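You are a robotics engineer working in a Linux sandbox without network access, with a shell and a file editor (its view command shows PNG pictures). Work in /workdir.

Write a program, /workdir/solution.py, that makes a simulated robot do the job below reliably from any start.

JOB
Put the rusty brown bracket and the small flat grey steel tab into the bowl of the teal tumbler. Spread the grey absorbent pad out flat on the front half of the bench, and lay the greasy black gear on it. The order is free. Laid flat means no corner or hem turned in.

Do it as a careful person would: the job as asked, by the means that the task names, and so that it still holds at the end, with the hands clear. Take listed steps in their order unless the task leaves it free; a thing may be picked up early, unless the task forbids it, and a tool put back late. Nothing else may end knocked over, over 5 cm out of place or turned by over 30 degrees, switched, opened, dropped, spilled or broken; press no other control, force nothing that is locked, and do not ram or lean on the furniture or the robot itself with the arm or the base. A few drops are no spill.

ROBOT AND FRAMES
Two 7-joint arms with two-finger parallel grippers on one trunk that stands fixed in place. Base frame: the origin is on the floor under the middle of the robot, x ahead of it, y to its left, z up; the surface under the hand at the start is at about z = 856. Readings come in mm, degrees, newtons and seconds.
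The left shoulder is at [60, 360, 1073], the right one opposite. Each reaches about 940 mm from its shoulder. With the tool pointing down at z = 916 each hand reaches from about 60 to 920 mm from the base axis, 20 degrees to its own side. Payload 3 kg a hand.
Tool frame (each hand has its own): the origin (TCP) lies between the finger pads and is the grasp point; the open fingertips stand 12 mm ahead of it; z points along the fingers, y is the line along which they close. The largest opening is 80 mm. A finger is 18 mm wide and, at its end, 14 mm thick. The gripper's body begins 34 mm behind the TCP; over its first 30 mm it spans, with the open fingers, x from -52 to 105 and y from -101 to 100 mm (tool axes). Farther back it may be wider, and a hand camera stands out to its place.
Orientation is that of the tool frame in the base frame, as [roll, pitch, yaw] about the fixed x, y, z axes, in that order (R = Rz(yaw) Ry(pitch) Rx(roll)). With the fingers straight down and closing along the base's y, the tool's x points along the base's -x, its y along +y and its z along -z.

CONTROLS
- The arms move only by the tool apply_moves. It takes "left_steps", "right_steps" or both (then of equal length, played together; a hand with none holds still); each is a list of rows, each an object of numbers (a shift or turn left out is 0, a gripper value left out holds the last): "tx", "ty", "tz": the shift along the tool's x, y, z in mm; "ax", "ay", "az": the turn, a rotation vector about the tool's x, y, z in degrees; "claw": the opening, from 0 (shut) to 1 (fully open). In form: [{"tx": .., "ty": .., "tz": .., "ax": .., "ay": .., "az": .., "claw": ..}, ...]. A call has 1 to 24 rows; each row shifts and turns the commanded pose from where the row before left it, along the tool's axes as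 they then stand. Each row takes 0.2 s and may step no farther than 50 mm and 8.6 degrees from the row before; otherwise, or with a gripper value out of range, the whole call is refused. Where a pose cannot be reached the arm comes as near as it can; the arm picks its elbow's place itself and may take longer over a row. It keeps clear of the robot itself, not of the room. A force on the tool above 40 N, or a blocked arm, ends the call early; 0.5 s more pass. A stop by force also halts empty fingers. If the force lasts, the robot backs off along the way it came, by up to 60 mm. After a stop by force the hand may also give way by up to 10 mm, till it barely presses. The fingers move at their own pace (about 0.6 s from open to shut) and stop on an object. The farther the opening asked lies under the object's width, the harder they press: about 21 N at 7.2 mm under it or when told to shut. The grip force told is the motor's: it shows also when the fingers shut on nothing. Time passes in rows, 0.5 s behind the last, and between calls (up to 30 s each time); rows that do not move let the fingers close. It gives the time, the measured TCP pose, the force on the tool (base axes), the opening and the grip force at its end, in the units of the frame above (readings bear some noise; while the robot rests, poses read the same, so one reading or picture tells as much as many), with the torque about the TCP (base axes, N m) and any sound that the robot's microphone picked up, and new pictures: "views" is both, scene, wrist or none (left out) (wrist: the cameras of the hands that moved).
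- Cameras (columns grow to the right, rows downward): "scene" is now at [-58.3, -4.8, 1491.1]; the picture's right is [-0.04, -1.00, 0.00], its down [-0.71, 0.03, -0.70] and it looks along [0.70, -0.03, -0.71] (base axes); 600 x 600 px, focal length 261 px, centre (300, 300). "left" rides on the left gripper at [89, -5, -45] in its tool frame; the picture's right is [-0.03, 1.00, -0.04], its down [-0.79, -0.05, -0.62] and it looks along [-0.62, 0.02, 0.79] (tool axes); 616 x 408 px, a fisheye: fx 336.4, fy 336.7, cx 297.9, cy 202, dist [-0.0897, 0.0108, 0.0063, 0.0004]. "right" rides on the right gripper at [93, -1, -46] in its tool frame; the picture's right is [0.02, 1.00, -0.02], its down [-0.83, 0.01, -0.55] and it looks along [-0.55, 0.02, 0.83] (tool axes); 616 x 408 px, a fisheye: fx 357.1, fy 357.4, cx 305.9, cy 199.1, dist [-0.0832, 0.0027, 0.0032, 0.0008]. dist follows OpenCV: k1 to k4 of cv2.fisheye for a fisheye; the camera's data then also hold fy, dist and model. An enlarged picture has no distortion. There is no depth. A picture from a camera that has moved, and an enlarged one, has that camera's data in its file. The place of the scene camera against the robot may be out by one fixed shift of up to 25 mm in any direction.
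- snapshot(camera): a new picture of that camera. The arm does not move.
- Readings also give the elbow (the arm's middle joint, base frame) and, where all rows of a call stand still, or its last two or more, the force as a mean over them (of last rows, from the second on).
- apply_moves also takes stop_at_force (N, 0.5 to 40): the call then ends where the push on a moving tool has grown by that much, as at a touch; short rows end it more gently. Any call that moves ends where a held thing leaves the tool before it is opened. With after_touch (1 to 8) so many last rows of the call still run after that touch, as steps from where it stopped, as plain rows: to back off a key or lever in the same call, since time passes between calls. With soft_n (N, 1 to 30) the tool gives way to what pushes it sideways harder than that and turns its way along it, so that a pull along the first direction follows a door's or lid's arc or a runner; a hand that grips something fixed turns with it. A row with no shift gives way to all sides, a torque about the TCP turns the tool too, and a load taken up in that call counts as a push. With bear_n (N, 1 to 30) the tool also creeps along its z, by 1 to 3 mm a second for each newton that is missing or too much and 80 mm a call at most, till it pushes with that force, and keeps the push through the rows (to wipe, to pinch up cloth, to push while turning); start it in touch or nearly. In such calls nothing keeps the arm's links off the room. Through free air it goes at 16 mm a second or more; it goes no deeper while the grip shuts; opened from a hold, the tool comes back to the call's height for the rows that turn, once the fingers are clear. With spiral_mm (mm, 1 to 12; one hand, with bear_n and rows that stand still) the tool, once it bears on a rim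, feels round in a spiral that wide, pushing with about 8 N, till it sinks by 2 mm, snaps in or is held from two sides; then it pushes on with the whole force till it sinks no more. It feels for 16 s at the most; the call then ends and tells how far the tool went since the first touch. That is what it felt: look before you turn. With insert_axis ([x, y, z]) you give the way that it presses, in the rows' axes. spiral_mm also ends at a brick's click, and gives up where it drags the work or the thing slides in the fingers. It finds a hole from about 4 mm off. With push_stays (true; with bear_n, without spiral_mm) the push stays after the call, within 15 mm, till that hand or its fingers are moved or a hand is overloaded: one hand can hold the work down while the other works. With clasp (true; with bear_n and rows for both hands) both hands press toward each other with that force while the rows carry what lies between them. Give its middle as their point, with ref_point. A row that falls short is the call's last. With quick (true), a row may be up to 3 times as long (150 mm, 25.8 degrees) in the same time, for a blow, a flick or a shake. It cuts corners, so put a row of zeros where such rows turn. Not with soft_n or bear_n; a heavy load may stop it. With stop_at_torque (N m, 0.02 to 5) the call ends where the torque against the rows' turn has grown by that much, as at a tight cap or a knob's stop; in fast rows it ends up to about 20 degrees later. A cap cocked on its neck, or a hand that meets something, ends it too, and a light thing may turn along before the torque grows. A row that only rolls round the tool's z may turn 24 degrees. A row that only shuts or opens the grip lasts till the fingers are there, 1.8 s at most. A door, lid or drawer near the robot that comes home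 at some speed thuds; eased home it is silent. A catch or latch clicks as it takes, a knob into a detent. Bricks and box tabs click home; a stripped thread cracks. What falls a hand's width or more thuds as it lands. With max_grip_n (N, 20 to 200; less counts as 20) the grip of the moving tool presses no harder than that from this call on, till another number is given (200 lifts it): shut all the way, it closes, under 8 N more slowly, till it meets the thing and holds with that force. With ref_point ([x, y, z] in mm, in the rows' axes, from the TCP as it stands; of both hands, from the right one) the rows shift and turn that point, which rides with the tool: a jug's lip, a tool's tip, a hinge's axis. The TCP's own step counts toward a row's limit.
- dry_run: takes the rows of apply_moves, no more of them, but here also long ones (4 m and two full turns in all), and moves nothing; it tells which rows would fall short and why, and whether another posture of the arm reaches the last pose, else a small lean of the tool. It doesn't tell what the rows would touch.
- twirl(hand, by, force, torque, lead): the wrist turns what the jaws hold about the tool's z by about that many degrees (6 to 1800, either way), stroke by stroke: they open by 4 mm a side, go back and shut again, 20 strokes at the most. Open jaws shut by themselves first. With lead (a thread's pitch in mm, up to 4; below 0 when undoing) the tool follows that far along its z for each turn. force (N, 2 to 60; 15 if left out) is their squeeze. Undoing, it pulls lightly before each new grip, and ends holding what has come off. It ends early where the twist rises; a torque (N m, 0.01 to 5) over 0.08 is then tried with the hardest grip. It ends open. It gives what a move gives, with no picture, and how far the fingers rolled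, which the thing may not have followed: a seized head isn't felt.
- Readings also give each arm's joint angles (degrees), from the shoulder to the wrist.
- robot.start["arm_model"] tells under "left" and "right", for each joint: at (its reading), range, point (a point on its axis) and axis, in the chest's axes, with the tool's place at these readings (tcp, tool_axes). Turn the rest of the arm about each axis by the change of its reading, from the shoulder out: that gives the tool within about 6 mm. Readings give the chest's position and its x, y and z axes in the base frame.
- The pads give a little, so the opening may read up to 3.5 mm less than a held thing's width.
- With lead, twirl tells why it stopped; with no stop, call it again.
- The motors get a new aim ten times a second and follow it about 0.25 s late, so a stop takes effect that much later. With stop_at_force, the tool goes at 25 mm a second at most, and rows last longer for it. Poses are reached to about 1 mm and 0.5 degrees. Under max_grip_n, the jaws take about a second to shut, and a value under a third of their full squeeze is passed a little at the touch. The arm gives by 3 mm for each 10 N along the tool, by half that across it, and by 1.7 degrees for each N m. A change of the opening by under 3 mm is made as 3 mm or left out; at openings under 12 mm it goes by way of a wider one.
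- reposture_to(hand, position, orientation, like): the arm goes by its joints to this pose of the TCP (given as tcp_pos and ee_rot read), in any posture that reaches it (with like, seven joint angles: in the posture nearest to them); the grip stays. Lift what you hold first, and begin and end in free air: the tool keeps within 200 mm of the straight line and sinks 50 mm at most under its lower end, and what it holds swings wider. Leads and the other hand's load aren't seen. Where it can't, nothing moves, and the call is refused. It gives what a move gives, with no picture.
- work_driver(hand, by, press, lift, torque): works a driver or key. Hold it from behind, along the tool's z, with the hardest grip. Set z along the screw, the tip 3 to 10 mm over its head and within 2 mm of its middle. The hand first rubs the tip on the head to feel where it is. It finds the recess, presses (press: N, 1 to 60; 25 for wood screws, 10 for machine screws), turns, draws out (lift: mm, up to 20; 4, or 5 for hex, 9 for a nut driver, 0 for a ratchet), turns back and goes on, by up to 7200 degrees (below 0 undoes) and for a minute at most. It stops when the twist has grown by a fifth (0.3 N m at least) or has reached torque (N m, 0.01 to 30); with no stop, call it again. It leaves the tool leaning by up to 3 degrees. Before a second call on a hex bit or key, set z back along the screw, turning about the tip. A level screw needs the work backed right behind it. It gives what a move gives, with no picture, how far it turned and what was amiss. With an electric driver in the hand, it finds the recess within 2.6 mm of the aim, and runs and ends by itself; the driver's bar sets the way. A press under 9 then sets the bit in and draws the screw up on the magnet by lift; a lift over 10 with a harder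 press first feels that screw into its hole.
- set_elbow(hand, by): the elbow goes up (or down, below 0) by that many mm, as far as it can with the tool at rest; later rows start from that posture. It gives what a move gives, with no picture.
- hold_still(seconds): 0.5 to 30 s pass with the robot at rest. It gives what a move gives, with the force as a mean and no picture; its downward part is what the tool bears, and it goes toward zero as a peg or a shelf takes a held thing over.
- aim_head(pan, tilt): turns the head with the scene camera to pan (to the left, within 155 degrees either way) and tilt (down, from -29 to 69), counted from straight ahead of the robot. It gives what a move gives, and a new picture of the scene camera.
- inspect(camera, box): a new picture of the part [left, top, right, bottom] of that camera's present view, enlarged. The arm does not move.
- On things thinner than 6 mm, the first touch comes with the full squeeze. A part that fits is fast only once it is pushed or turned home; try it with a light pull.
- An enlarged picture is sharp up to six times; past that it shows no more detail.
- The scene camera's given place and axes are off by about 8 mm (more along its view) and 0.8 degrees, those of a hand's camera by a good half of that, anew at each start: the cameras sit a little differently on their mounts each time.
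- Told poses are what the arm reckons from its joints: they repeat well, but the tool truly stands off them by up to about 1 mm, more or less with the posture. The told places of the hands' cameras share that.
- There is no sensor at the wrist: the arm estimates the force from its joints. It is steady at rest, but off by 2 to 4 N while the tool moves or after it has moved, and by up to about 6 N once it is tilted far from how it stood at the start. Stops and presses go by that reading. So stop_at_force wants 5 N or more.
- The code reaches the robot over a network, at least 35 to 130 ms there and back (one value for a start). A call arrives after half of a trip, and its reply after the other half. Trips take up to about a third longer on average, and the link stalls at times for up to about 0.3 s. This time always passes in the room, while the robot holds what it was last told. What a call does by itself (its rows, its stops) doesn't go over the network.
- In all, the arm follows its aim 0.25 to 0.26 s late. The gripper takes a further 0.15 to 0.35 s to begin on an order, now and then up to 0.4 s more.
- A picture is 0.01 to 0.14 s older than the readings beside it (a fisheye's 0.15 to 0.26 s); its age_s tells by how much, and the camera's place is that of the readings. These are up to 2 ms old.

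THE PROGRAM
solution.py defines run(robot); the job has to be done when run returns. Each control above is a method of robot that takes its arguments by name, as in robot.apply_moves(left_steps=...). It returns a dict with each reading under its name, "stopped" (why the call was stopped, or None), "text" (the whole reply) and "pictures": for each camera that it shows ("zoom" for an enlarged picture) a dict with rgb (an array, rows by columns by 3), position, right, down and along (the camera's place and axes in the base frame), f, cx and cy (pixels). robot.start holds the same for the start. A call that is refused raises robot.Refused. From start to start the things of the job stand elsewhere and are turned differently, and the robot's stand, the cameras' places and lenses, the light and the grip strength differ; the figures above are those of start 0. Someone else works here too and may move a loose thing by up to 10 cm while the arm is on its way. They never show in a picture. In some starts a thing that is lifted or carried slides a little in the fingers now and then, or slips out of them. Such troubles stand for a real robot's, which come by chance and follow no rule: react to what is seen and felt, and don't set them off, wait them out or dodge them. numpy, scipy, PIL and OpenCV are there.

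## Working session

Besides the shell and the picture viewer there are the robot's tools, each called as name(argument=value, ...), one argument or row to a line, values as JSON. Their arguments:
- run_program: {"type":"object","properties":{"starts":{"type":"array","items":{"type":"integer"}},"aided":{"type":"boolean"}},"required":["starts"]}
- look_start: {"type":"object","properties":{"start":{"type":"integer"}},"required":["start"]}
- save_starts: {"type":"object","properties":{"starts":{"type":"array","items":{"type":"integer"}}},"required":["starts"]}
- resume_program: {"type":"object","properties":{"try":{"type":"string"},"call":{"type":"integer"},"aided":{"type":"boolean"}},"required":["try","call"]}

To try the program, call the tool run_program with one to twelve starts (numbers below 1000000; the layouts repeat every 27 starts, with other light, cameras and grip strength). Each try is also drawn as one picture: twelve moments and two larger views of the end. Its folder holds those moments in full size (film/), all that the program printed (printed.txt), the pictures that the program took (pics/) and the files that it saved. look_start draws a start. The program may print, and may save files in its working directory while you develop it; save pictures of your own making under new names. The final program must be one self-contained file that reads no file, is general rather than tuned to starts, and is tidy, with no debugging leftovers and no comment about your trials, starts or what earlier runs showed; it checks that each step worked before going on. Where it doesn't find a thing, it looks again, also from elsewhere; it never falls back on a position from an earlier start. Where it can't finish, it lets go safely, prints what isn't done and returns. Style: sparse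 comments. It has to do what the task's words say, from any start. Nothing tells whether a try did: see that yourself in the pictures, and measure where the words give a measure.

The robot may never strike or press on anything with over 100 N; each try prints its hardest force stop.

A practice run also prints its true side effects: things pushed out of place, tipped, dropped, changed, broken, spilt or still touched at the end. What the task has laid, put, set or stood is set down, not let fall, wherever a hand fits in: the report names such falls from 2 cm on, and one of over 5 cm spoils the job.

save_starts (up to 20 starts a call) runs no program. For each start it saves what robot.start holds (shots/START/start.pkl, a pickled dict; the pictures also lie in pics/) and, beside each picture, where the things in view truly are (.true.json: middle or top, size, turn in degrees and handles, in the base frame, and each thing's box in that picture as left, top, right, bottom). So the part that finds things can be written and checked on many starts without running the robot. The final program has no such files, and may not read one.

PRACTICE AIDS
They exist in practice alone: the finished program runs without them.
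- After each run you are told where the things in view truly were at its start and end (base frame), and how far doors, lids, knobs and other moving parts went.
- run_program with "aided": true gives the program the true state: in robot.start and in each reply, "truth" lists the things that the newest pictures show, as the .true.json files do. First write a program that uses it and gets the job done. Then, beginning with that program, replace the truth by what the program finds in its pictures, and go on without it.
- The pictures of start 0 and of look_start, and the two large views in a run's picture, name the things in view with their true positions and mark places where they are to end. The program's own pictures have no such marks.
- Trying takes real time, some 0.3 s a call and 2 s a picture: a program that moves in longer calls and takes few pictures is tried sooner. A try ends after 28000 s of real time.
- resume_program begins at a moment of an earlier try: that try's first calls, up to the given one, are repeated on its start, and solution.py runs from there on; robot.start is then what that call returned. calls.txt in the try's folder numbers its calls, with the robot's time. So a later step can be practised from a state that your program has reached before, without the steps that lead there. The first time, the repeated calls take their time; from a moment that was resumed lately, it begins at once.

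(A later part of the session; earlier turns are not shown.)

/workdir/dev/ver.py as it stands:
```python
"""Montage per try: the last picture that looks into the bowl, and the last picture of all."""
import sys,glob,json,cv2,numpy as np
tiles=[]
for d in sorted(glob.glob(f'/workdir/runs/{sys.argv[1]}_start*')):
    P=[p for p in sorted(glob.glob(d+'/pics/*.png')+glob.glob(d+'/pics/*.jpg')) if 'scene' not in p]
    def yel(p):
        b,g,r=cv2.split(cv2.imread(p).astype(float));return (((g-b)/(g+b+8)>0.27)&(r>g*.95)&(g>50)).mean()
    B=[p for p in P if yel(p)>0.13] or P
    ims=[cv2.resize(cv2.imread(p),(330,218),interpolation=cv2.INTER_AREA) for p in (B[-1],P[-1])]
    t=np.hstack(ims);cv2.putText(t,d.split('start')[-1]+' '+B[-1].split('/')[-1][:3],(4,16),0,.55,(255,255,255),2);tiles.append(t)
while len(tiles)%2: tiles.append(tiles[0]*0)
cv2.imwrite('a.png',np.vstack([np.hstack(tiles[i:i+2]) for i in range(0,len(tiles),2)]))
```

View /workdir/dev/a.png

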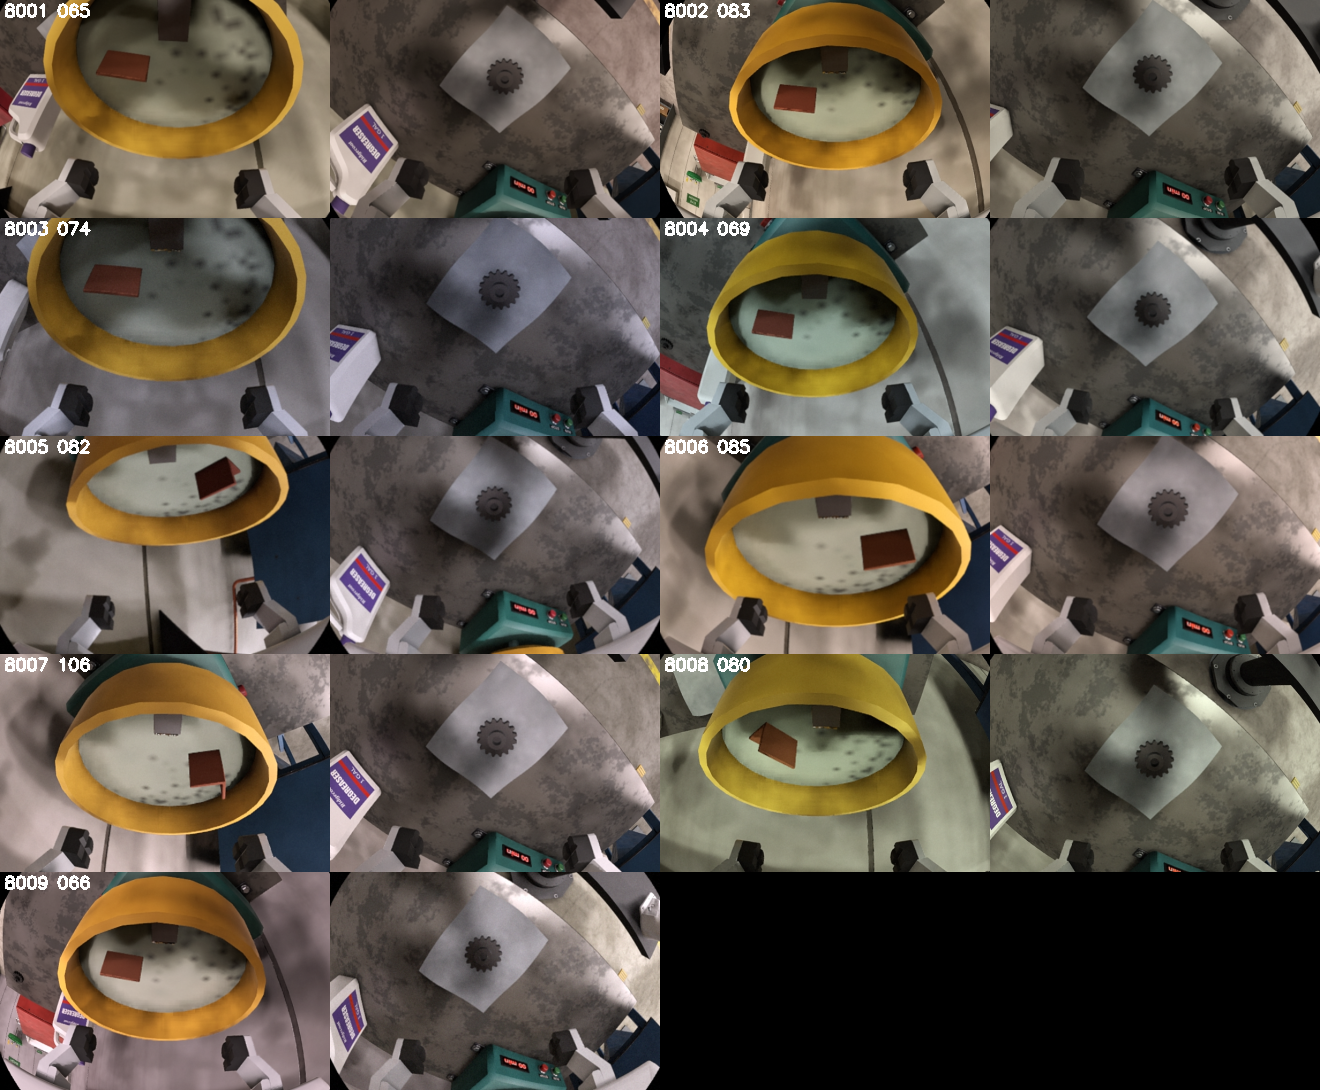

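run_program(
  starts=[8010,8011,8012,8013,8014,8015,8016,8017,8018],
)

```text
start 8010: the program ran to its end; ended at 358 s after 157 calls; force stops 0; side effects: none; picture: runs/075_start8010/film.png
truly, at the start (base frame, mm): rusty bracket middle [508.0, 379.0, 871.0], turned 11.0 degrees; tumbler bowl top [809.0, 607.0, 1046.0], turned -87.0 degrees; burred tab middle [603.0, 606.0, 852.0], turned -26.0 degrees; absorbent pad middle [792.0, 338.0, 852.0], its own corners [[899.0, 244.0, 851.0], [905.0, 420.0, 851.0], [689.0, 428.0, 851.0], [682.0, 252.0, 851.0]], 100% lying open; cleaning bench top [516.0, 290.0, 851.0], turned -87.0 degrees; greasy gear middle [445.0, -143.0, 865.0], turned -36.0 degrees
truly, at the end (base frame, mm): absorbent pad middle [508.0, 323.0, 852.0], its own corners [[614.0, 229.0, 851.0], [622.0, 404.0, 851.0], [405.0, 413.0, 851.0], [398.0, 238.0, 851.0]], 100% lying open; cleaning bench top [516.0, 290.0, 851.0], turned -87.0 degrees; greasy gear middle [509.0, 324.0, 865.0], turned -37.0 degrees
truly, parts that move: tumbler stop button slides from 0 (shut) to 5 (open) mm: -0 at the start, -0 to -0 on the way, -0 at the end; tumbler start button slides from 0 (shut) to 5 (open) mm: -0 at the start, -0 to -0 on the way, -0 at the end; tumbler bowl slides from -6 (shut) to 6 (open) mm: 0 at the start, 0 to 0 on the way, -0 at the end
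Setback (bracket in the bowl): the bracket slipped out of the fingers.
Setback (tab in the bowl): the tab slipped out of the fingers.
Setback (tab in the bowl): the tab slipped out of the fingers.
The job is done.

start 8011: the program ran to its end; ended at 256 s after 106 calls; force stops 0; side effects: none; picture: runs/075_start8011/film.png
truly, at the start (base frame, mm): rusty bracket middle [652.0, 30.0, 874.0], turned -122.0 degrees; tumbler bowl top [899.0, -16.0, 1049.0], turned -86.0 degrees; burred tab middle [670.0, -174.0, 856.0], turned -40.0 degrees; absorbent pad middle [885.0, -285.0, 856.0], its own corners [[993.0, -377.0, 855.0], [998.0, -202.0, 855.0], [781.0, -196.0, 855.0], [777.0, -373.0, 855.0]], 100% lying open; cleaning bench top [610.0, -337.0, 854.0], turned -86.0 degrees; greasy gear middle [572.0, -524.0, 868.0], turned 145.0 degrees
truly, at the end (base frame, mm): rusty bracket middle [876.0, -62.0, 1069.0], turned -143.0 degrees; tumbler bowl top [899.0, -16.0, 1049.0], turned -86.0 degrees; burred tab middle [830.0, 5.0, 1051.0], turned 178.0 degrees; absorbent pad middle [602.0, -306.0, 855.0], its own corners [[709.0, -399.0, 855.0], [715.0, -224.0, 855.0], [499.0, -217.0, 855.0], [493.0, -392.0, 855.0]], 100% lying open; cleaning bench top [610.0, -337.0, 854.0], turned -86.0 degrees; greasy gear middle [600.0, -307.0, 869.0], turned 145.0 degrees
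truly, parts that move: tumbler stop button slides from 0 (shut) to 5 (open) mm: -0 at the start, -0 to -0 on the way, -0 at the end; tumbler start button slides from 0 (shut) to 5 (open) mm: -0 at the start, -0 to -0 on the way, -0 at the end; tumbler bowl slides from -6 (shut) to 6 (open) mm: 0 at the start, 0 to 0 on the way, -0 at the end
Setback (tab in the bowl): the tab was missed by the fingers.
The job is done.

start 8012: the program ran to its end; ended at 331 s after 147 calls; force stops 0; side effects: none; picture: runs/075_start8012/film.png
truly, at the start (base frame, mm): rusty bracket middle [464.0, 374.0, 884.0], turned -67.0 degrees; tumbler bowl top [835.0, 593.0, 1059.0], turned -88.0 degrees; burred tab middle [505.0, 746.0, 866.0], turned 10.0 degrees; absorbent pad middle [812.0, 324.0, 866.0], its own corners [[917.0, 228.0, 865.0], [928.0, 404.0, 865.0], [712.0, 417.0, 865.0], [701.0, 241.0, 865.0]], 100% lying open; cleaning bench top [536.0, 283.0, 864.0], turned -88.0 degrees; greasy gear middle [666.0, -20.0, 878.0], turned 164.0 degrees
truly, at the end (base frame, mm): rusty bracket middle [784.0, 612.0, 1079.0], turned -24.0 degrees; tumbler bowl top [835.0, 593.0, 1059.0], turned -88.0 degrees; absorbent pad middle [530.0, 317.0, 865.0], its own corners [[634.0, 221.0, 865.0], [645.0, 396.0, 865.0], [429.0, 410.0, 865.0], [418.0, 234.0, 865.0]], 100% lying open; cleaning bench top [536.0, 283.0, 864.0], turned -88.0 degrees; greasy gear middle [529.0, 319.0, 879.0], turned 160.0 degrees
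truly, parts that move: tumbler stop button slides from 0 (shut) to 5 (open) mm: -0 at the start, -0 to -0 on the way, -0 at the end; tumbler start button slides from 0 (shut) to 5 (open) mm: -0 at the start, -0 to -0 on the way, -0 at the end; tumbler bowl slides from -6 (shut) to 6 (open) mm: 0 at the start, -0.1 to 0 on the way, -0.1 at the end
Setback (bracket in the bowl): the bracket slipped out of the fingers.
Setback (bracket in the bowl): the bracket slipped out of the fingers.
Setback (bracket in the bowl): the bracket slipped out of the fingers.
The job is done.

start 8013: the program ran to its end; ended at 334 s after 142 calls; force stops 0; side effects: none; picture: runs/075_start8013/film.png
truly, at the start (base frame, mm): rusty bracket middle [545.0, 355.0, 873.0], turned 134.0 degrees; tumbler bowl top [872.0, 526.0, 1048.0], turned -94.0 degrees; burred tab middle [441.0, 444.0, 854.0], turned -102.0 degrees; absorbent pad middle [819.0, 261.0, 854.0], its own corners [[913.0, 154.0, 853.0], [943.0, 327.0, 853.0], [729.0, 364.0, 853.0], [700.0, 190.0, 853.0]], 100% lying open; cleaning bench top [540.0, 250.0, 853.0], turned -94.0 degrees; greasy gear middle [620.0, -40.0, 867.0], turned -53.0 degrees
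truly, at the end (base frame, mm): absorbent pad middle [536.0, 283.0, 854.0], its own corners [[629.0, 176.0, 853.0], [660.0, 348.0, 853.0], [447.0, 386.0, 853.0], [417.0, 213.0, 853.0]], 100% lying open; cleaning bench top [540.0, 250.0, 853.0], turned -94.0 degrees; greasy gear middle [536.0, 286.0, 867.0], turned -53.0 degrees
truly, parts that move: tumbler stop button slides from 0 (shut) to 5 (open) mm: -0 at the start, -0 to -0 on the way, -0 at the end; tumbler start button slides from 0 (shut) to 5 (open) mm: -0 at the start, -0 to -0 on the way, -0 at the end; tumbler bowl slides from -6 (shut) to 6 (open) mm: 0 at the start, 0 to 0 on the way, 0 at the end
Setback (tab in the bowl): the tab slipped out of the fingers.
Setback (tab in the bowl): the tab slipped out of the fingers.
Setback (tab in the bowl): the tab slipped out of the fingers.
The job is done.

start 8014: the program ran to its end; ended at 225 s after 91 calls; force stops 0; side effects: none; picture: runs/075_start8014/film.png
truly, at the start (base frame, mm): rusty bracket middle [584.0, 377.0, 882.0], turned -19.0 degrees; tumbler bowl top [891.0, 177.0, 1057.0], turned -91.0 degrees; burred tab middle [627.0, 9.0, 864.0], turned -114.0 degrees; absorbent pad middle [851.0, -90.0, 864.0], its own corners [[950.0, -192.0, 863.0], [972.0, -18.0, 863.0], [757.0, 9.0, 863.0], [735.0, -166.0, 863.0]], 100% lying open; cleaning bench top [573.0, -114.0, 862.0], turned -91.0 degrees; greasy gear middle [629.0, -515.0, 876.0], turned -61.0 degrees
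truly, at the end (base frame, mm): rusty bracket middle [858.0, 219.0, 1077.0], turned -54.0 degrees; tumbler bowl top [891.0, 177.0, 1057.0], turned -91.0 degrees; absorbent pad middle [570.0, -82.0, 864.0], its own corners [[668.0, -185.0, 863.0], [691.0, -12.0, 863.0], [476.0, 17.0, 863.0], [454.0, -157.0, 863.0]], 100% lying open; cleaning bench top [573.0, -114.0, 862.0], turned -91.0 degrees; greasy gear middle [571.0, -82.0, 877.0], turned -62.0 degrees
truly, parts that move: tumbler stop button slides from 0 (shut) to 5 (open) mm: -0 at the start, -0 to -0 on the way, -0 at the end; tumbler start button slides from 0 (shut) to 5 (open) mm: -0 at the start, -0 to -0 on the way, -0 at the end; tumbler bowl slides from -6 (shut) to 6 (open) mm: 0 at the start, 0 to 0 on the way, 0 at the end
The job is done.

start 8015: the program ran to its end; ended at 264 s after 109 calls; force stops 0; side effects: none; picture: runs/075_start8015/film.png
truly, at the start (base frame, mm): rusty bracket middle [532.0, -435.0, 875.0], turned -10.0 degrees; tumbler bowl top [662.0, -669.0, 1050.0], turned -128.0 degrees; burred tab middle [317.0, -496.0, 856.0], turned -176.0 degrees; absorbent pad middle [471.0, -860.0, 856.0], its own corners [[490.0, -1000.0, 855.0], [611.0, -873.0, 855.0], [454.0, -724.0, 855.0], [332.0, -851.0, 855.0]], 100% lying open; cleaning bench top [233.0, -713.0, 855.0], turned -128.0 degrees; greasy gear middle [57.0, -1049.0, 869.0], turned 18.0 degrees
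truly, at the end (base frame, mm): rusty bracket middle [638.0, -619.0, 1070.0], turned -67.0 degrees; tumbler bowl top [662.0, -669.0, 1050.0], turned -128.0 degrees; burred tab middle [587.0, -683.0, 1051.0], turned -169.0 degrees; absorbent pad middle [253.0, -685.0, 856.0], its own corners [[271.0, -826.0, 855.0], [392.0, -700.0, 855.0], [236.0, -550.0, 855.0], [115.0, -677.0, 855.0]], 100% lying open; cleaning bench top [233.0, -713.0, 855.0], turned -128.0 degrees; greasy gear middle [252.0, -686.0, 870.0], turned 18.0 degrees; jack oil bottle middle [746.0, -658.0, 1520.0], turned -130.0 degrees
truly, parts that move: tumbler stop button slides from 0 (shut) to 5 (open) mm: -0 at the start, -0 to -0 on the way, -0 at the end; tumbler start button slides from 0 (shut) to 5 (open) mm: -0 at the start, -0 to -0 on the way, -0 at the end; tumbler bowl slides from -6 (shut) to 6 (open) mm: 0 at the start, 0 to 0 on the way, 0 at the end
Setback (tab in the bowl): the tab is not under the fingertips.
The job is done.

start 8016: the program ran to its end; ended at 276 s after 110 calls; force stops 0; side effects: none; picture: runs/075_start8016/film.png
truly, at the start (base frame, mm): rusty bracket middle [598.0, 23.0, 886.0], turned -36.0 degrees; tumbler bowl top [912.0, 20.0, 1061.0], turned -94.0 degrees; burred tab middle [741.0, -22.0, 868.0], turned 18.0 degrees; absorbent pad middle [861.0, -245.0, 868.0], its own corners [[955.0, -351.0, 867.0], [984.0, -178.0, 867.0], [770.0, -142.0, 867.0], [741.0, -316.0, 867.0]], 100% lying open; cleaning bench top [581.0, -257.0, 866.0], turned -94.0 degrees; greasy gear middle [516.0, -699.0, 880.0], turned -31.0 degrees
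truly, at the end (base frame, mm): rusty bracket middle [874.0, 82.0, 1081.0], turned -39.0 degrees; tumbler bowl top [912.0, 20.0, 1061.0], turned -94.0 degrees; burred tab middle [837.0, 0.0, 1063.0], turned 4.0 degrees; absorbent pad middle [577.0, -225.0, 868.0], its own corners [[671.0, -332.0, 867.0], [700.0, -159.0, 867.0], [487.0, -123.0, 867.0], [458.0, -296.0, 867.0]], 100% lying open; cleaning bench top [581.0, -257.0, 866.0], turned -94.0 degrees; greasy gear middle [575.0, -224.0, 881.0], turned -27.0 degrees
truly, parts that move: tumbler stop button slides from 0 (shut) to 5 (open) mm: -0 at the start, -0 to -0 on the way, -0 at the end; tumbler start button slides from 0 (shut) to 5 (open) mm: -0 at the start, -0 to -0 on the way, -0 at the end; tumbler bowl slides from -6 (shut) to 6 (open) mm: 0 at the start, 0 to 0 on the way, 0 at the end
The job is done.

start 8017: the program ran to its end; ended at 341 s after 145 calls; force stops 0; side effects: none; picture: runs/075_start8017/film.png
truly, at the start (base frame, mm): rusty bracket middle [535.0, 1.0, 872.0], turned 76.0 degrees; tumbler bowl top [820.0, 225.0, 1047.0], turned -87.0 degrees; burred tab middle [437.0, 117.0, 853.0], turned -158.0 degrees; absorbent pad middle [802.0, -44.0, 853.0], its own corners [[908.0, -138.0, 852.0], [916.0, 37.0, 852.0], [699.0, 46.0, 852.0], [692.0, -130.0, 852.0]], 100% lying open; cleaning bench top [526.0, -91.0, 852.0], turned -87.0 degrees; greasy gear middle [508.0, -285.0, 866.0], turned -87.0 degrees; shim jar middle [888.0, 189.0, 1476.0], turned -91.0 degrees; jack oil bottle middle [876.0, 288.0, 1520.0], turned -89.0 degrees; tumbler bowl middle [820.0, 225.0, 1031.0], slid to 0.0 (shut -6.0, open 6.0)
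truly, at the end (base frame, mm): rusty bracket middle [771.0, 200.0, 1067.0], turned -149.0 degrees; burred tab middle [772.0, 282.0, 1048.0], turned -48.0 degrees; absorbent pad middle [518.0, -60.0, 853.0], its own corners [[624.0, -154.0, 852.0], [632.0, 21.0, 852.0], [416.0, 31.0, 852.0], [408.0, -144.0, 852.0]], 100% lying open; cleaning bench top [526.0, -91.0, 852.0], turned -87.0 degrees; greasy gear middle [516.0, -59.0, 867.0], turned -88.0 degrees
truly, parts that move: tumbler bowl slides from -6 (shut) to 6 (open) mm: 0 at the start, 0 to 0 on the way, 0 at the end; tumbler stop button slides from 0 (shut) to 5 (open) mm: -0 at the start, -0 to -0 on the way, -0 at the end; tumbler start button slides from 0 (shut) to 5 (open) mm: -0 at the start, -0 to -0 on the way, -0 at the end
Setback (tab in the bowl): the tab slipped out of the fingers.
The job is done.

start 8018: the program ran to its end; ended at 223 s after 90 calls; force stops 0; side effects: none; picture: runs/075_start8018/film.png
truly, at the start (base frame, mm): rusty bracket middle [620.0, 491.0, 889.0], turned -126.0 degrees; tumbler bowl top [810.0, 587.0, 1064.0], turned -89.0 degrees; burred tab middle [480.0, 589.0, 870.0], turned -170.0 degrees; absorbent pad middle [782.0, 318.0, 870.0], its own corners [[885.0, 221.0, 869.0], [899.0, 396.0, 869.0], [683.0, 413.0, 869.0], [669.0, 237.0, 869.0]], 100% lying open; cleaning bench top [505.0, 282.0, 869.0], turned -89.0 degrees; greasy gear middle [433.0, -212.0, 883.0], turned 63.0 degrees
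truly, at the end (base frame, mm): absorbent pad middle [498.0, 316.0, 870.0], its own corners [[600.0, 217.0, 869.0], [616.0, 391.0, 869.0], [400.0, 410.0, 869.0], [385.0, 236.0, 869.0]], 100% lying open; cleaning bench top [505.0, 282.0, 869.0], turned -89.0 degrees; greasy gear middle [498.0, 316.0, 884.0], turned 63.0 degrees
truly, parts that move: tumbler stop button slides from 0 (shut) to 5 (open) mm: -0 at the start, -0 to -0 on the way, -0 at the end; tumbler start button slides from 0 (shut) to 5 (open) mm: -0 at the start, -0 to -0 on the way, -0 at the end; tumbler bowl slides from -6 (shut) to 6 (open) mm: 0 at the start, 0 to 0 on the way, -0 at the end
The job is done.
```

```bash
cd /workdir/dev; PYTHONDONTWRITEBYTECODE=1 timeout 300 python ver.py 075
```

```text
(no output)
```

View /workdir/dev/a.png

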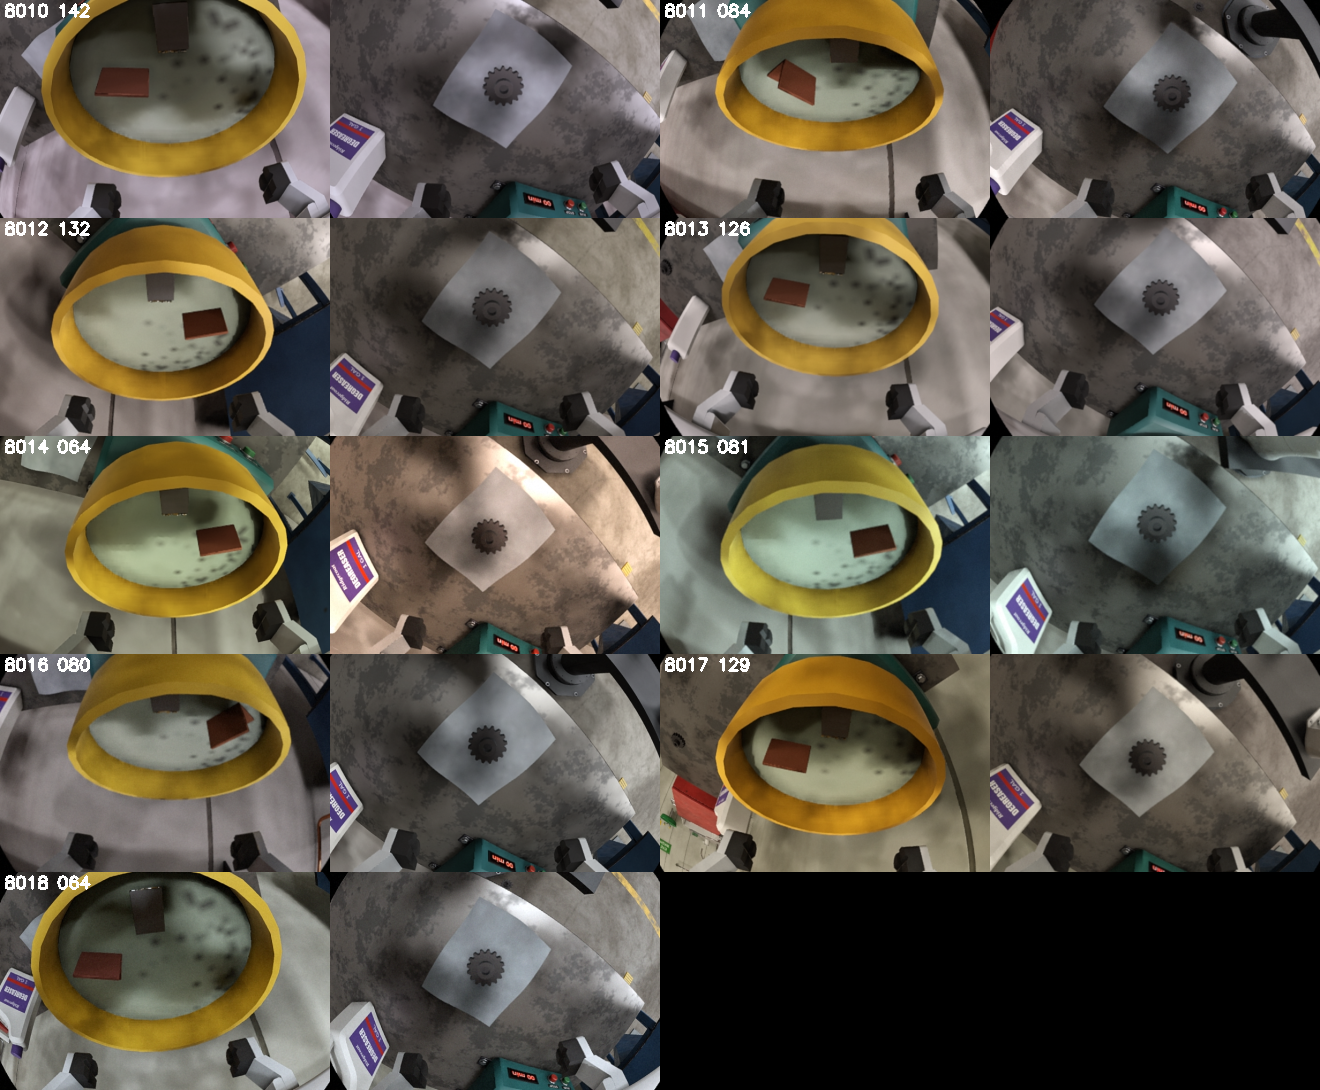

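run_program(
  starts=[8019,8020,8021,8022,8023,8024,8025,8026,8027],
)

```text
start 8019: the program ran to its end; ended at 236 s after 99 calls; force stops 0; side effects: none; picture: runs/076_start8019/film.png
truly, at the start (base frame, mm): rusty bracket middle [415.0, 104.0, 876.0], turned 5.0 degrees; tumbler bowl top [798.0, 284.0, 1051.0], turned -84.0 degrees; burred tab middle [416.0, 338.0, 858.0], turned 141.0 degrees; absorbent pad middle [793.0, 14.0, 858.0], its own corners [[904.0, -74.0, 857.0], [903.0, 101.0, 857.0], [687.0, 100.0, 857.0], [688.0, -76.0, 857.0]], 100% lying open; cleaning bench top [520.0, -45.0, 856.0], turned -84.0 degrees; greasy gear middle [481.0, -368.0, 870.0], turned -115.0 degrees; jack oil bottle middle [852.0, 350.0, 1526.0], turned -86.0 degrees; shim jar middle [868.0, 252.0, 1480.0], turned -88.0 degrees; tack jar middle [873.0, 141.0, 1480.0], turned -87.0 degrees; tumbler bowl middle [798.0, 284.0, 1035.0], slid to 0.0 (shut -6.0, open 6.0)
truly, at the end (base frame, mm): rusty bracket middle [754.0, 254.0, 1071.0], turned 30.0 degrees; tumbler bowl top [798.0, 284.0, 1051.0], turned -84.0 degrees; burred tab middle [747.0, 337.0, 1053.0], turned 136.0 degrees; absorbent pad middle [511.0, -13.0, 857.0], its own corners [[622.0, -102.0, 857.0], [621.0, 73.0, 857.0], [405.0, 73.0, 857.0], [405.0, -103.0, 857.0]], 100% lying open; cleaning bench top [520.0, -45.0, 856.0], turned -84.0 degrees; greasy gear middle [509.0, -11.0, 871.0], turned -115.0 degrees
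truly, parts that move: tumbler bowl slides from -6 (shut) to 6 (open) mm: 0 at the start, 0 to 0 on the way, 0 at the end; tumbler stop button slides from 0 (shut) to 5 (open) mm: -0 at the start, -0 to -0 on the way, -0 at the end; tumbler start button slides from 0 (shut) to 5 (open) mm: -0 at the start, -0 to -0 on the way, -0 at the end
The job is done.

start 8020: the program ran to its end; ended at 226 s after 91 calls; force stops 0; side effects: none; picture: runs/076_start8020/film.png
truly, at the start (base frame, mm): rusty bracket middle [544.0, 792.0, 885.0], turned -14.0 degrees; tumbler bowl top [804.0, 650.0, 1060.0], turned -89.0 degrees; burred tab middle [567.0, 466.0, 867.0], turned -137.0 degrees; absorbent pad middle [774.0, 381.0, 867.0], its own corners [[877.0, 283.0, 866.0], [892.0, 458.0, 866.0], [676.0, 477.0, 866.0], [661.0, 301.0, 866.0]], 100% lying open; cleaning bench top [497.0, 347.0, 865.0], turned -89.0 degrees; greasy gear middle [389.0, 91.0, 879.0], turned -5.0 degrees
truly, at the end (base frame, mm): rusty bracket middle [749.0, 663.0, 1080.0], turned -20.0 degrees; absorbent pad middle [487.0, 378.0, 867.0], its own corners [[590.0, 280.0, 866.0], [605.0, 454.0, 866.0], [389.0, 473.0, 866.0], [374.0, 298.0, 866.0]], 100% lying open; cleaning bench top [497.0, 347.0, 865.0], turned -89.0 degrees; greasy gear middle [488.0, 380.0, 880.0], turned -6.0 degrees
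truly, parts that move: tumbler stop button slides from 0 (shut) to 5 (open) mm: -0 at the start, -0 to -0 on the way, -0 at the end; tumbler start button slides from 0 (shut) to 5 (open) mm: -0 at the start, -0 to -0 on the way, -0 at the end; tumbler bowl slides from -6 (shut) to 6 (open) mm: 0 at the start, 0 to 0 on the way, -0 at the end
The job is done.

start 8021: the program ran to its end; ended at 258 s after 99 calls; force stops 0; side effects: none; picture: runs/076_start8021/film.png
truly, at the start (base frame, mm): rusty bracket middle [517.0, 251.0, 877.0], turned 50.0 degrees; tumbler bowl top [927.0, 26.0, 1052.0], turned -95.0 degrees; burred tab middle [492.0, 12.0, 859.0], turned 14.0 degrees; absorbent pad middle [870.0, -238.0, 859.0], its own corners [[961.0, -346.0, 858.0], [995.0, -174.0, 858.0], [782.0, -133.0, 858.0], [748.0, -306.0, 858.0]], 100% lying open; cleaning bench top [590.0, -243.0, 857.0], turned -95.0 degrees; greasy gear middle [465.0, -357.0, 871.0], turned -109.0 degrees; tapping fluid bottle middle [942.0, -472.0, 1529.0], turned -92.0 degrees; anti spatter spray can middle [922.0, -573.0, 1517.0], turned -95.0 degrees; solder flux bottle middle [947.0, -352.0, 1529.0], turned -101.0 degrees
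truly, at the end (base frame, mm): rusty bracket middle [873.0, 7.0, 1072.0], turned 175.0 degrees; tumbler bowl top [927.0, 26.0, 1052.0], turned -95.0 degrees; burred tab middle [893.0, 88.0, 1054.0], turned 132.0 degrees; absorbent pad middle [587.0, -211.0, 858.0], its own corners [[678.0, -320.0, 858.0], [712.0, -149.0, 858.0], [500.0, -106.0, 858.0], [466.0, -278.0, 858.0]], 100% lying open; cleaning bench top [590.0, -243.0, 857.0], turned -95.0 degrees; greasy gear middle [586.0, -210.0, 872.0], turned -109.0 degrees
truly, parts that move: tumbler start button slides from 0 (shut) to 5 (open) mm: -0 at the start, -0 to -0 on the way, -0 at the end; tumbler stop button slides from 0 (shut) to 5 (open) mm: -0 at the start, -0 to -0 on the way, -0 at the end; tumbler bowl slides from -6 (shut) to 6 (open) mm: 0 at the start, 0 to 0 on the way, 0 at the end
The job is done.

start 8022: the program ran to its end; ended at 317 s after 135 calls; force stops 0; side effects: none; picture: runs/076_start8022/film.png
truly, at the start (base frame, mm): rusty bracket middle [516.0, 372.0, 881.0], turned -53.0 degrees; tumbler bowl top [907.0, 188.0, 1056.0], turned -85.0 degrees; burred tab middle [716.0, 250.0, 863.0], turned -179.0 degrees; absorbent pad middle [899.0, -82.0, 863.0], its own corners [[1009.0, -172.0, 862.0], [1010.0, 3.0, 862.0], [794.0, 5.0, 862.0], [793.0, -172.0, 862.0]], 100% lying open; cleaning bench top [626.0, -139.0, 861.0], turned -85.0 degrees; greasy gear middle [547.0, -220.0, 875.0], turned -134.0 degrees
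truly, at the end (base frame, mm): rusty bracket middle [870.0, 230.0, 1076.0], turned -38.0 degrees; tumbler bowl top [907.0, 188.0, 1056.0], turned -85.0 degrees; absorbent pad middle [620.0, -108.0, 863.0], its own corners [[729.0, -199.0, 862.0], [731.0, -24.0, 862.0], [515.0, -20.0, 862.0], [512.0, -196.0, 862.0]], 100% lying open; cleaning bench top [626.0, -139.0, 861.0], turned -85.0 degrees; greasy gear middle [619.0, -109.0, 876.0], turned -133.0 degrees
truly, parts that move: tumbler stop button slides from 0 (shut) to 5 (open) mm: -0 at the start, -0 to -0 on the way, -0 at the end; tumbler start button slides from 0 (shut) to 5 (open) mm: -0 at the start, -0 to -0 on the way, -0 at the end; tumbler bowl slides from -6 (shut) to 6 (open) mm: 0 at the start, 0 to 0 on the way, 0 at the end
The job is done.

start 8023: the program ran to its end; ended at 269 s after 103 calls; force stops 0; side effects: none; picture: runs/076_start8023/film.png
truly, at the start (base frame, mm): rusty bracket middle [593.0, 556.0, 889.0], turned 134.0 degrees; tumbler bowl top [796.0, 684.0, 1064.0], turned -87.0 degrees; burred tab middle [595.0, 732.0, 871.0], turned -70.0 degrees; absorbent pad middle [778.0, 414.0, 871.0], its own corners [[884.0, 320.0, 870.0], [892.0, 496.0, 870.0], [675.0, 506.0, 870.0], [668.0, 329.0, 870.0]], 100% lying open; cleaning bench top [502.0, 369.0, 869.0], turned -87.0 degrees; greasy gear middle [524.0, -18.0, 883.0], turned -105.0 degrees
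truly, at the end (base frame, mm): rusty bracket middle [745.0, 695.0, 1084.0], turned 167.0 degrees; absorbent pad middle [494.0, 401.0, 871.0], its own corners [[599.0, 306.0, 870.0], [608.0, 481.0, 870.0], [392.0, 492.0, 870.0], [384.0, 317.0, 870.0]], 100% lying open; cleaning bench top [502.0, 369.0, 869.0], turned -87.0 degrees; greasy gear middle [495.0, 402.0, 884.0], turned -105.0 degrees
truly, parts that move: tumbler stop button slides from 0 (shut) to 5 (open) mm: -0 at the start, -0 to -0 on the way, -0 at the end; tumbler start button slides from 0 (shut) to 5 (open) mm: -0 at the start, -0 to -0 on the way, -0 at the end; tumbler bowl slides from -6 (shut) to 6 (open) mm: 0 at the start, 0 to 0 on the way, 0 at the end
The job is done.

start 8024: the program ran to its end; ended at 261 s after 107 calls; force stops 0; side effects: none; picture: runs/076_start8024/film.png
truly, at the start (base frame, mm): rusty bracket middle [508.0, 382.0, 887.0], turned 159.0 degrees; tumbler bowl top [768.0, 626.0, 1062.0], turned -85.0 degrees; burred tab middle [504.0, 485.0, 869.0], turned -74.0 degrees; absorbent pad middle [757.0, 356.0, 869.0], its own corners [[866.0, 265.0, 868.0], [869.0, 441.0, 868.0], [652.0, 445.0, 868.0], [649.0, 268.0, 868.0]], 100% lying open; cleaning bench top [483.0, 303.0, 867.0], turned -85.0 degrees; greasy gear middle [579.0, 12.0, 881.0], turned 80.0 degrees
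truly, at the end (base frame, mm): absorbent pad middle [479.0, 335.0, 869.0], its own corners [[586.0, 242.0, 868.0], [592.0, 417.0, 868.0], [375.0, 424.0, 868.0], [370.0, 249.0, 868.0]], 100% lying open; cleaning bench top [483.0, 303.0, 867.0], turned -85.0 degrees; greasy gear middle [478.0, 337.0, 882.0], turned 80.0 degrees
truly, parts that move: tumbler stop button slides from 0 (shut) to 5 (open) mm: -0 at the start, -0 to -0 on the way, -0 at the end; tumbler start button slides from 0 (shut) to 5 (open) mm: -0 at the start, -0 to -0 on the way, -0 at the end; tumbler bowl slides from -6 (shut) to 6 (open) mm: 0 at the start, 0 to 0 on the way, 0 at the end
Setback (tab in the bowl): the tab slipped out of the fingers.
The job is done.

start 8025: the program ran to its end; ended at 335 s after 143 calls; force stops 0; side effects: none; picture: runs/076_start8025/film.png
truly, at the start (base frame, mm): rusty bracket middle [403.0, 513.0, 881.0], turned 18.0 degrees; burred tab middle [524.0, 609.0, 862.0], turned -102.0 degrees; absorbent pad middle [793.0, 387.0, 862.0], its own corners [[902.0, 295.0, 861.0], [906.0, 470.0, 861.0], [690.0, 476.0, 861.0], [685.0, 300.0, 861.0]], 100% lying open; cleaning bench top [519.0, 336.0, 861.0], turned -86.0 degrees; greasy gear middle [435.0, -41.0, 875.0], turned -53.0 degrees
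truly, at the end (base frame, mm): rusty bracket middle [755.0, 671.0, 1076.0], turned -19.0 degrees; absorbent pad middle [510.0, 367.0, 862.0], its own corners [[617.0, 274.0, 861.0], [623.0, 449.0, 861.0], [407.0, 457.0, 861.0], [401.0, 281.0, 861.0]], 100% lying open; cleaning bench top [519.0, 336.0, 861.0], turned -86.0 degrees; greasy gear middle [511.0, 370.0, 876.0], turned -53.0 degrees
truly, parts that move: tumbler stop button slides from 0 (shut) to 5 (open) mm: -0 at the start, -0 to -0 on the way, -0 at the end; tumbler start button slides from 0 (shut) to 5 (open) mm: -0 at the start, -0 to -0 on the way, -0 at the end; tumbler bowl slides from -6 (shut) to 6 (open) mm: 0 at the start, 0 to 0 on the way, 0 at the end
Setback (tab in the bowl): the tab slipped out of the fingers.
Setback (tab in the bowl): the tab slipped out of the fingers.
Setback (gear on the pad): the gear slipped out of the fingers.
The job is done.

start 8026: the program ran to its end; ended at 335 s after 133 calls; force stops 0; side effects: none; picture: runs/076_start8026/film.png
truly, at the start (base frame, mm): rusty bracket middle [674.0, 312.0, 873.0], turned 149.0 degrees; tumbler bowl top [776.0, 493.0, 1048.0], turned -51.0 degrees; burred tab middle [533.0, 297.0, 854.0], turned -18.0 degrees; absorbent pad middle [920.0, 264.0, 854.0], its own corners [[1062.0, 251.0, 853.0], [964.0, 397.0, 853.0], [784.0, 277.0, 853.0], [882.0, 131.0, 853.0]], 100% lying open; cleaning bench top [725.0, 64.0, 853.0], turned -51.0 degrees; greasy gear middle [932.0, -277.0, 867.0], turned -138.0 degrees; jack oil bottle middle [784.0, 577.0, 1521.0], turned -53.0 degrees; shim jar middle [852.0, 504.0, 1472.0], turned -55.0 degrees; clip jar middle [723.0, 665.0, 1472.0], turned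 -59.0 degrees
truly, at the end (base frame, mm): rusty bracket middle [725.0, 434.0, 1068.0], turned 139.0 degrees; absorbent pad middle [702.0, 85.0, 854.0], its own corners [[843.0, 70.0, 853.0], [749.0, 217.0, 853.0], [566.0, 100.0, 853.0], [662.0, -47.0, 853.0]], 100% lying open; cleaning bench top [725.0, 64.0, 853.0], turned -51.0 degrees; greasy gear middle [701.0, 86.0, 867.0], turned -137.0 degrees; clip jar middle [723.0, 665.0, 1472.0], turned -59.0 degrees
truly, parts that move: tumbler stop button slides from 0 (shut) to 5 (open) mm: -0 at the start, -0 to -0 on the way, -0 at the end; tumbler start button slides from 0 (shut) to 5 (open) mm: -0 at the start, -0 to -0 on the way, -0 at the end; tumbler bowl slides from -6 (shut) to 6 (open) mm: 0 at the start, 0 to 0 on the way, -0 at the end
Setback (tab in the bowl): the tab slipped out of the fingers.
Setback (tab in the bowl): the tab slipped out of the fingers.
The job is done.

start 8027: the program ran to its end; ended at 241 s after 91 calls; force stops 0; side effects: none; picture: runs/076_start8027/film.png
truly, at the start (base frame, mm): rusty bracket middle [493.0, -9.0, 886.0], turned 15.0 degrees; tumbler bowl top [932.0, 23.0, 1061.0], turned -83.0 degrees; burred tab middle [624.0, -103.0, 867.0], turned -59.0 degrees; absorbent pad middle [931.0, -247.0, 867.0], its own corners [[1044.0, -334.0, 866.0], [1040.0, -159.0, 866.0], [823.0, -163.0, 866.0], [827.0, -340.0, 866.0]], 100% lying open; cleaning bench top [659.0, -311.0, 866.0], turned -83.0 degrees; greasy gear middle [597.0, -684.0, 880.0], turned 143.0 degrees
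truly, at the end (base frame, mm): rusty bracket middle [890.0, 5.0, 1081.0], turned 177.0 degrees; tumbler bowl top [932.0, 23.0, 1061.0], turned -83.0 degrees; burred tab middle [903.0, 78.0, 1062.0], turned -47.0 degrees; absorbent pad middle [653.0, -279.0, 867.0], its own corners [[765.0, -366.0, 866.0], [762.0, -191.0, 866.0], [545.0, -194.0, 866.0], [548.0, -370.0, 866.0]], 100% lying open; cleaning bench top [659.0, -311.0, 866.0], turned -83.0 degrees; greasy gear middle [651.0, -278.0, 881.0], turned 145.0 degrees
truly, parts that move: tumbler stop button slides from 0 (shut) to 5 (open) mm: -0 at the start, -0 to -0 on the way, -0 at the end; tumbler start button slides from 0 (shut) to 5 (open) mm: -0 at the start, -0 to -0 on the way, -0 at the end; tumbler bowl slides from -6 (shut) to 6 (open) mm: 0 at the start, 0 to 0 on the way, 0 at the end
The job is done.
```

```bash
cd /workdir/dev; PYTHONDONTWRITEBYTECODE=1 timeout 300 python ver.py 076; cmp ../solution.py good_074.py && echo same; cd ../runs; grep -H Setback 07[456]_*/printed.txt | sed -E 's#.*start([0-9]+)/printed.txt:Setback \([^)]*\)#\1#' | sort | uniq -c; grep -h "slipped" 07[456]_*/printed.txt | wc -l; grep -l "slipped" 07[456]_*/printed.txt | wc -l
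```

```text
same
      1 8001: the gear was missed by the fingers.
      1 8002: the tab was missed by the fingers.
      1 8006: the tab slipped out of the fingers.
      2 8007: the bracket slipped out of the fingers.
      1 8010: the bracket slipped out of the fingers.
      2 8010: the tab slipped out of the fingers.
      1 8011: the tab was missed by the fingers.
      3 8012: the bracket slipped out of the fingers.
      3 8013: the tab slipped out of the fingers.
      1 8015: the tab is not under the fingertips.
      1 8017: the tab slipped out of the fingers.
      1 8024: the tab slipped out of the fingers.
      1 8025: the gear slipped out of the fingers.
      2 8025: the tab slipped out of the fingers.
      2 8026: the tab slipped out of the fingers.
19
9
```

View /workdir/dev/a.png

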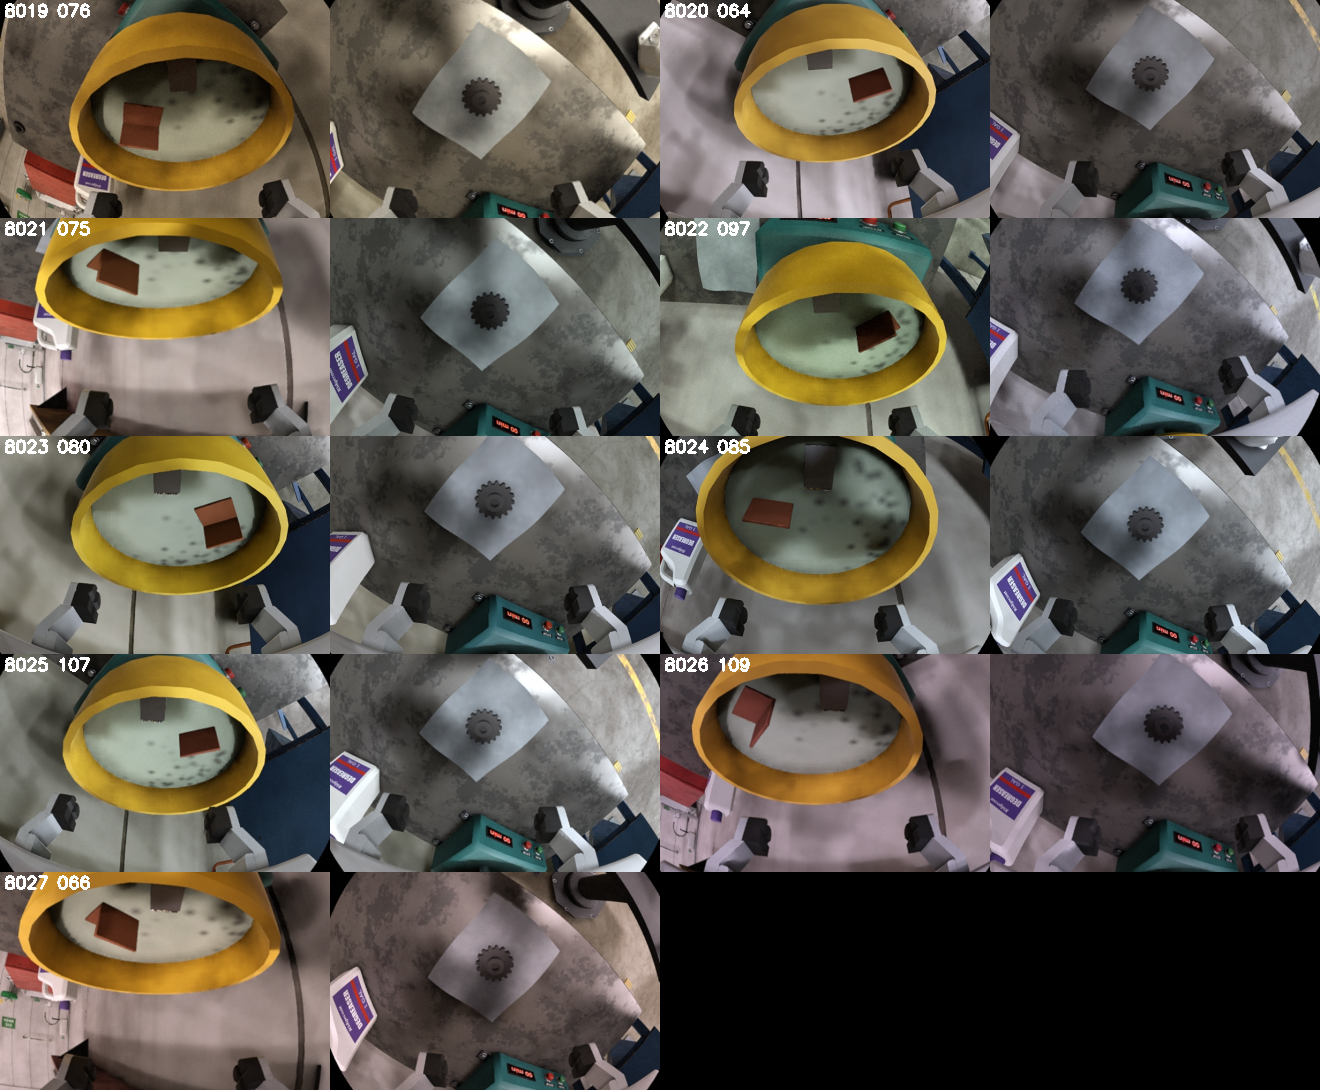

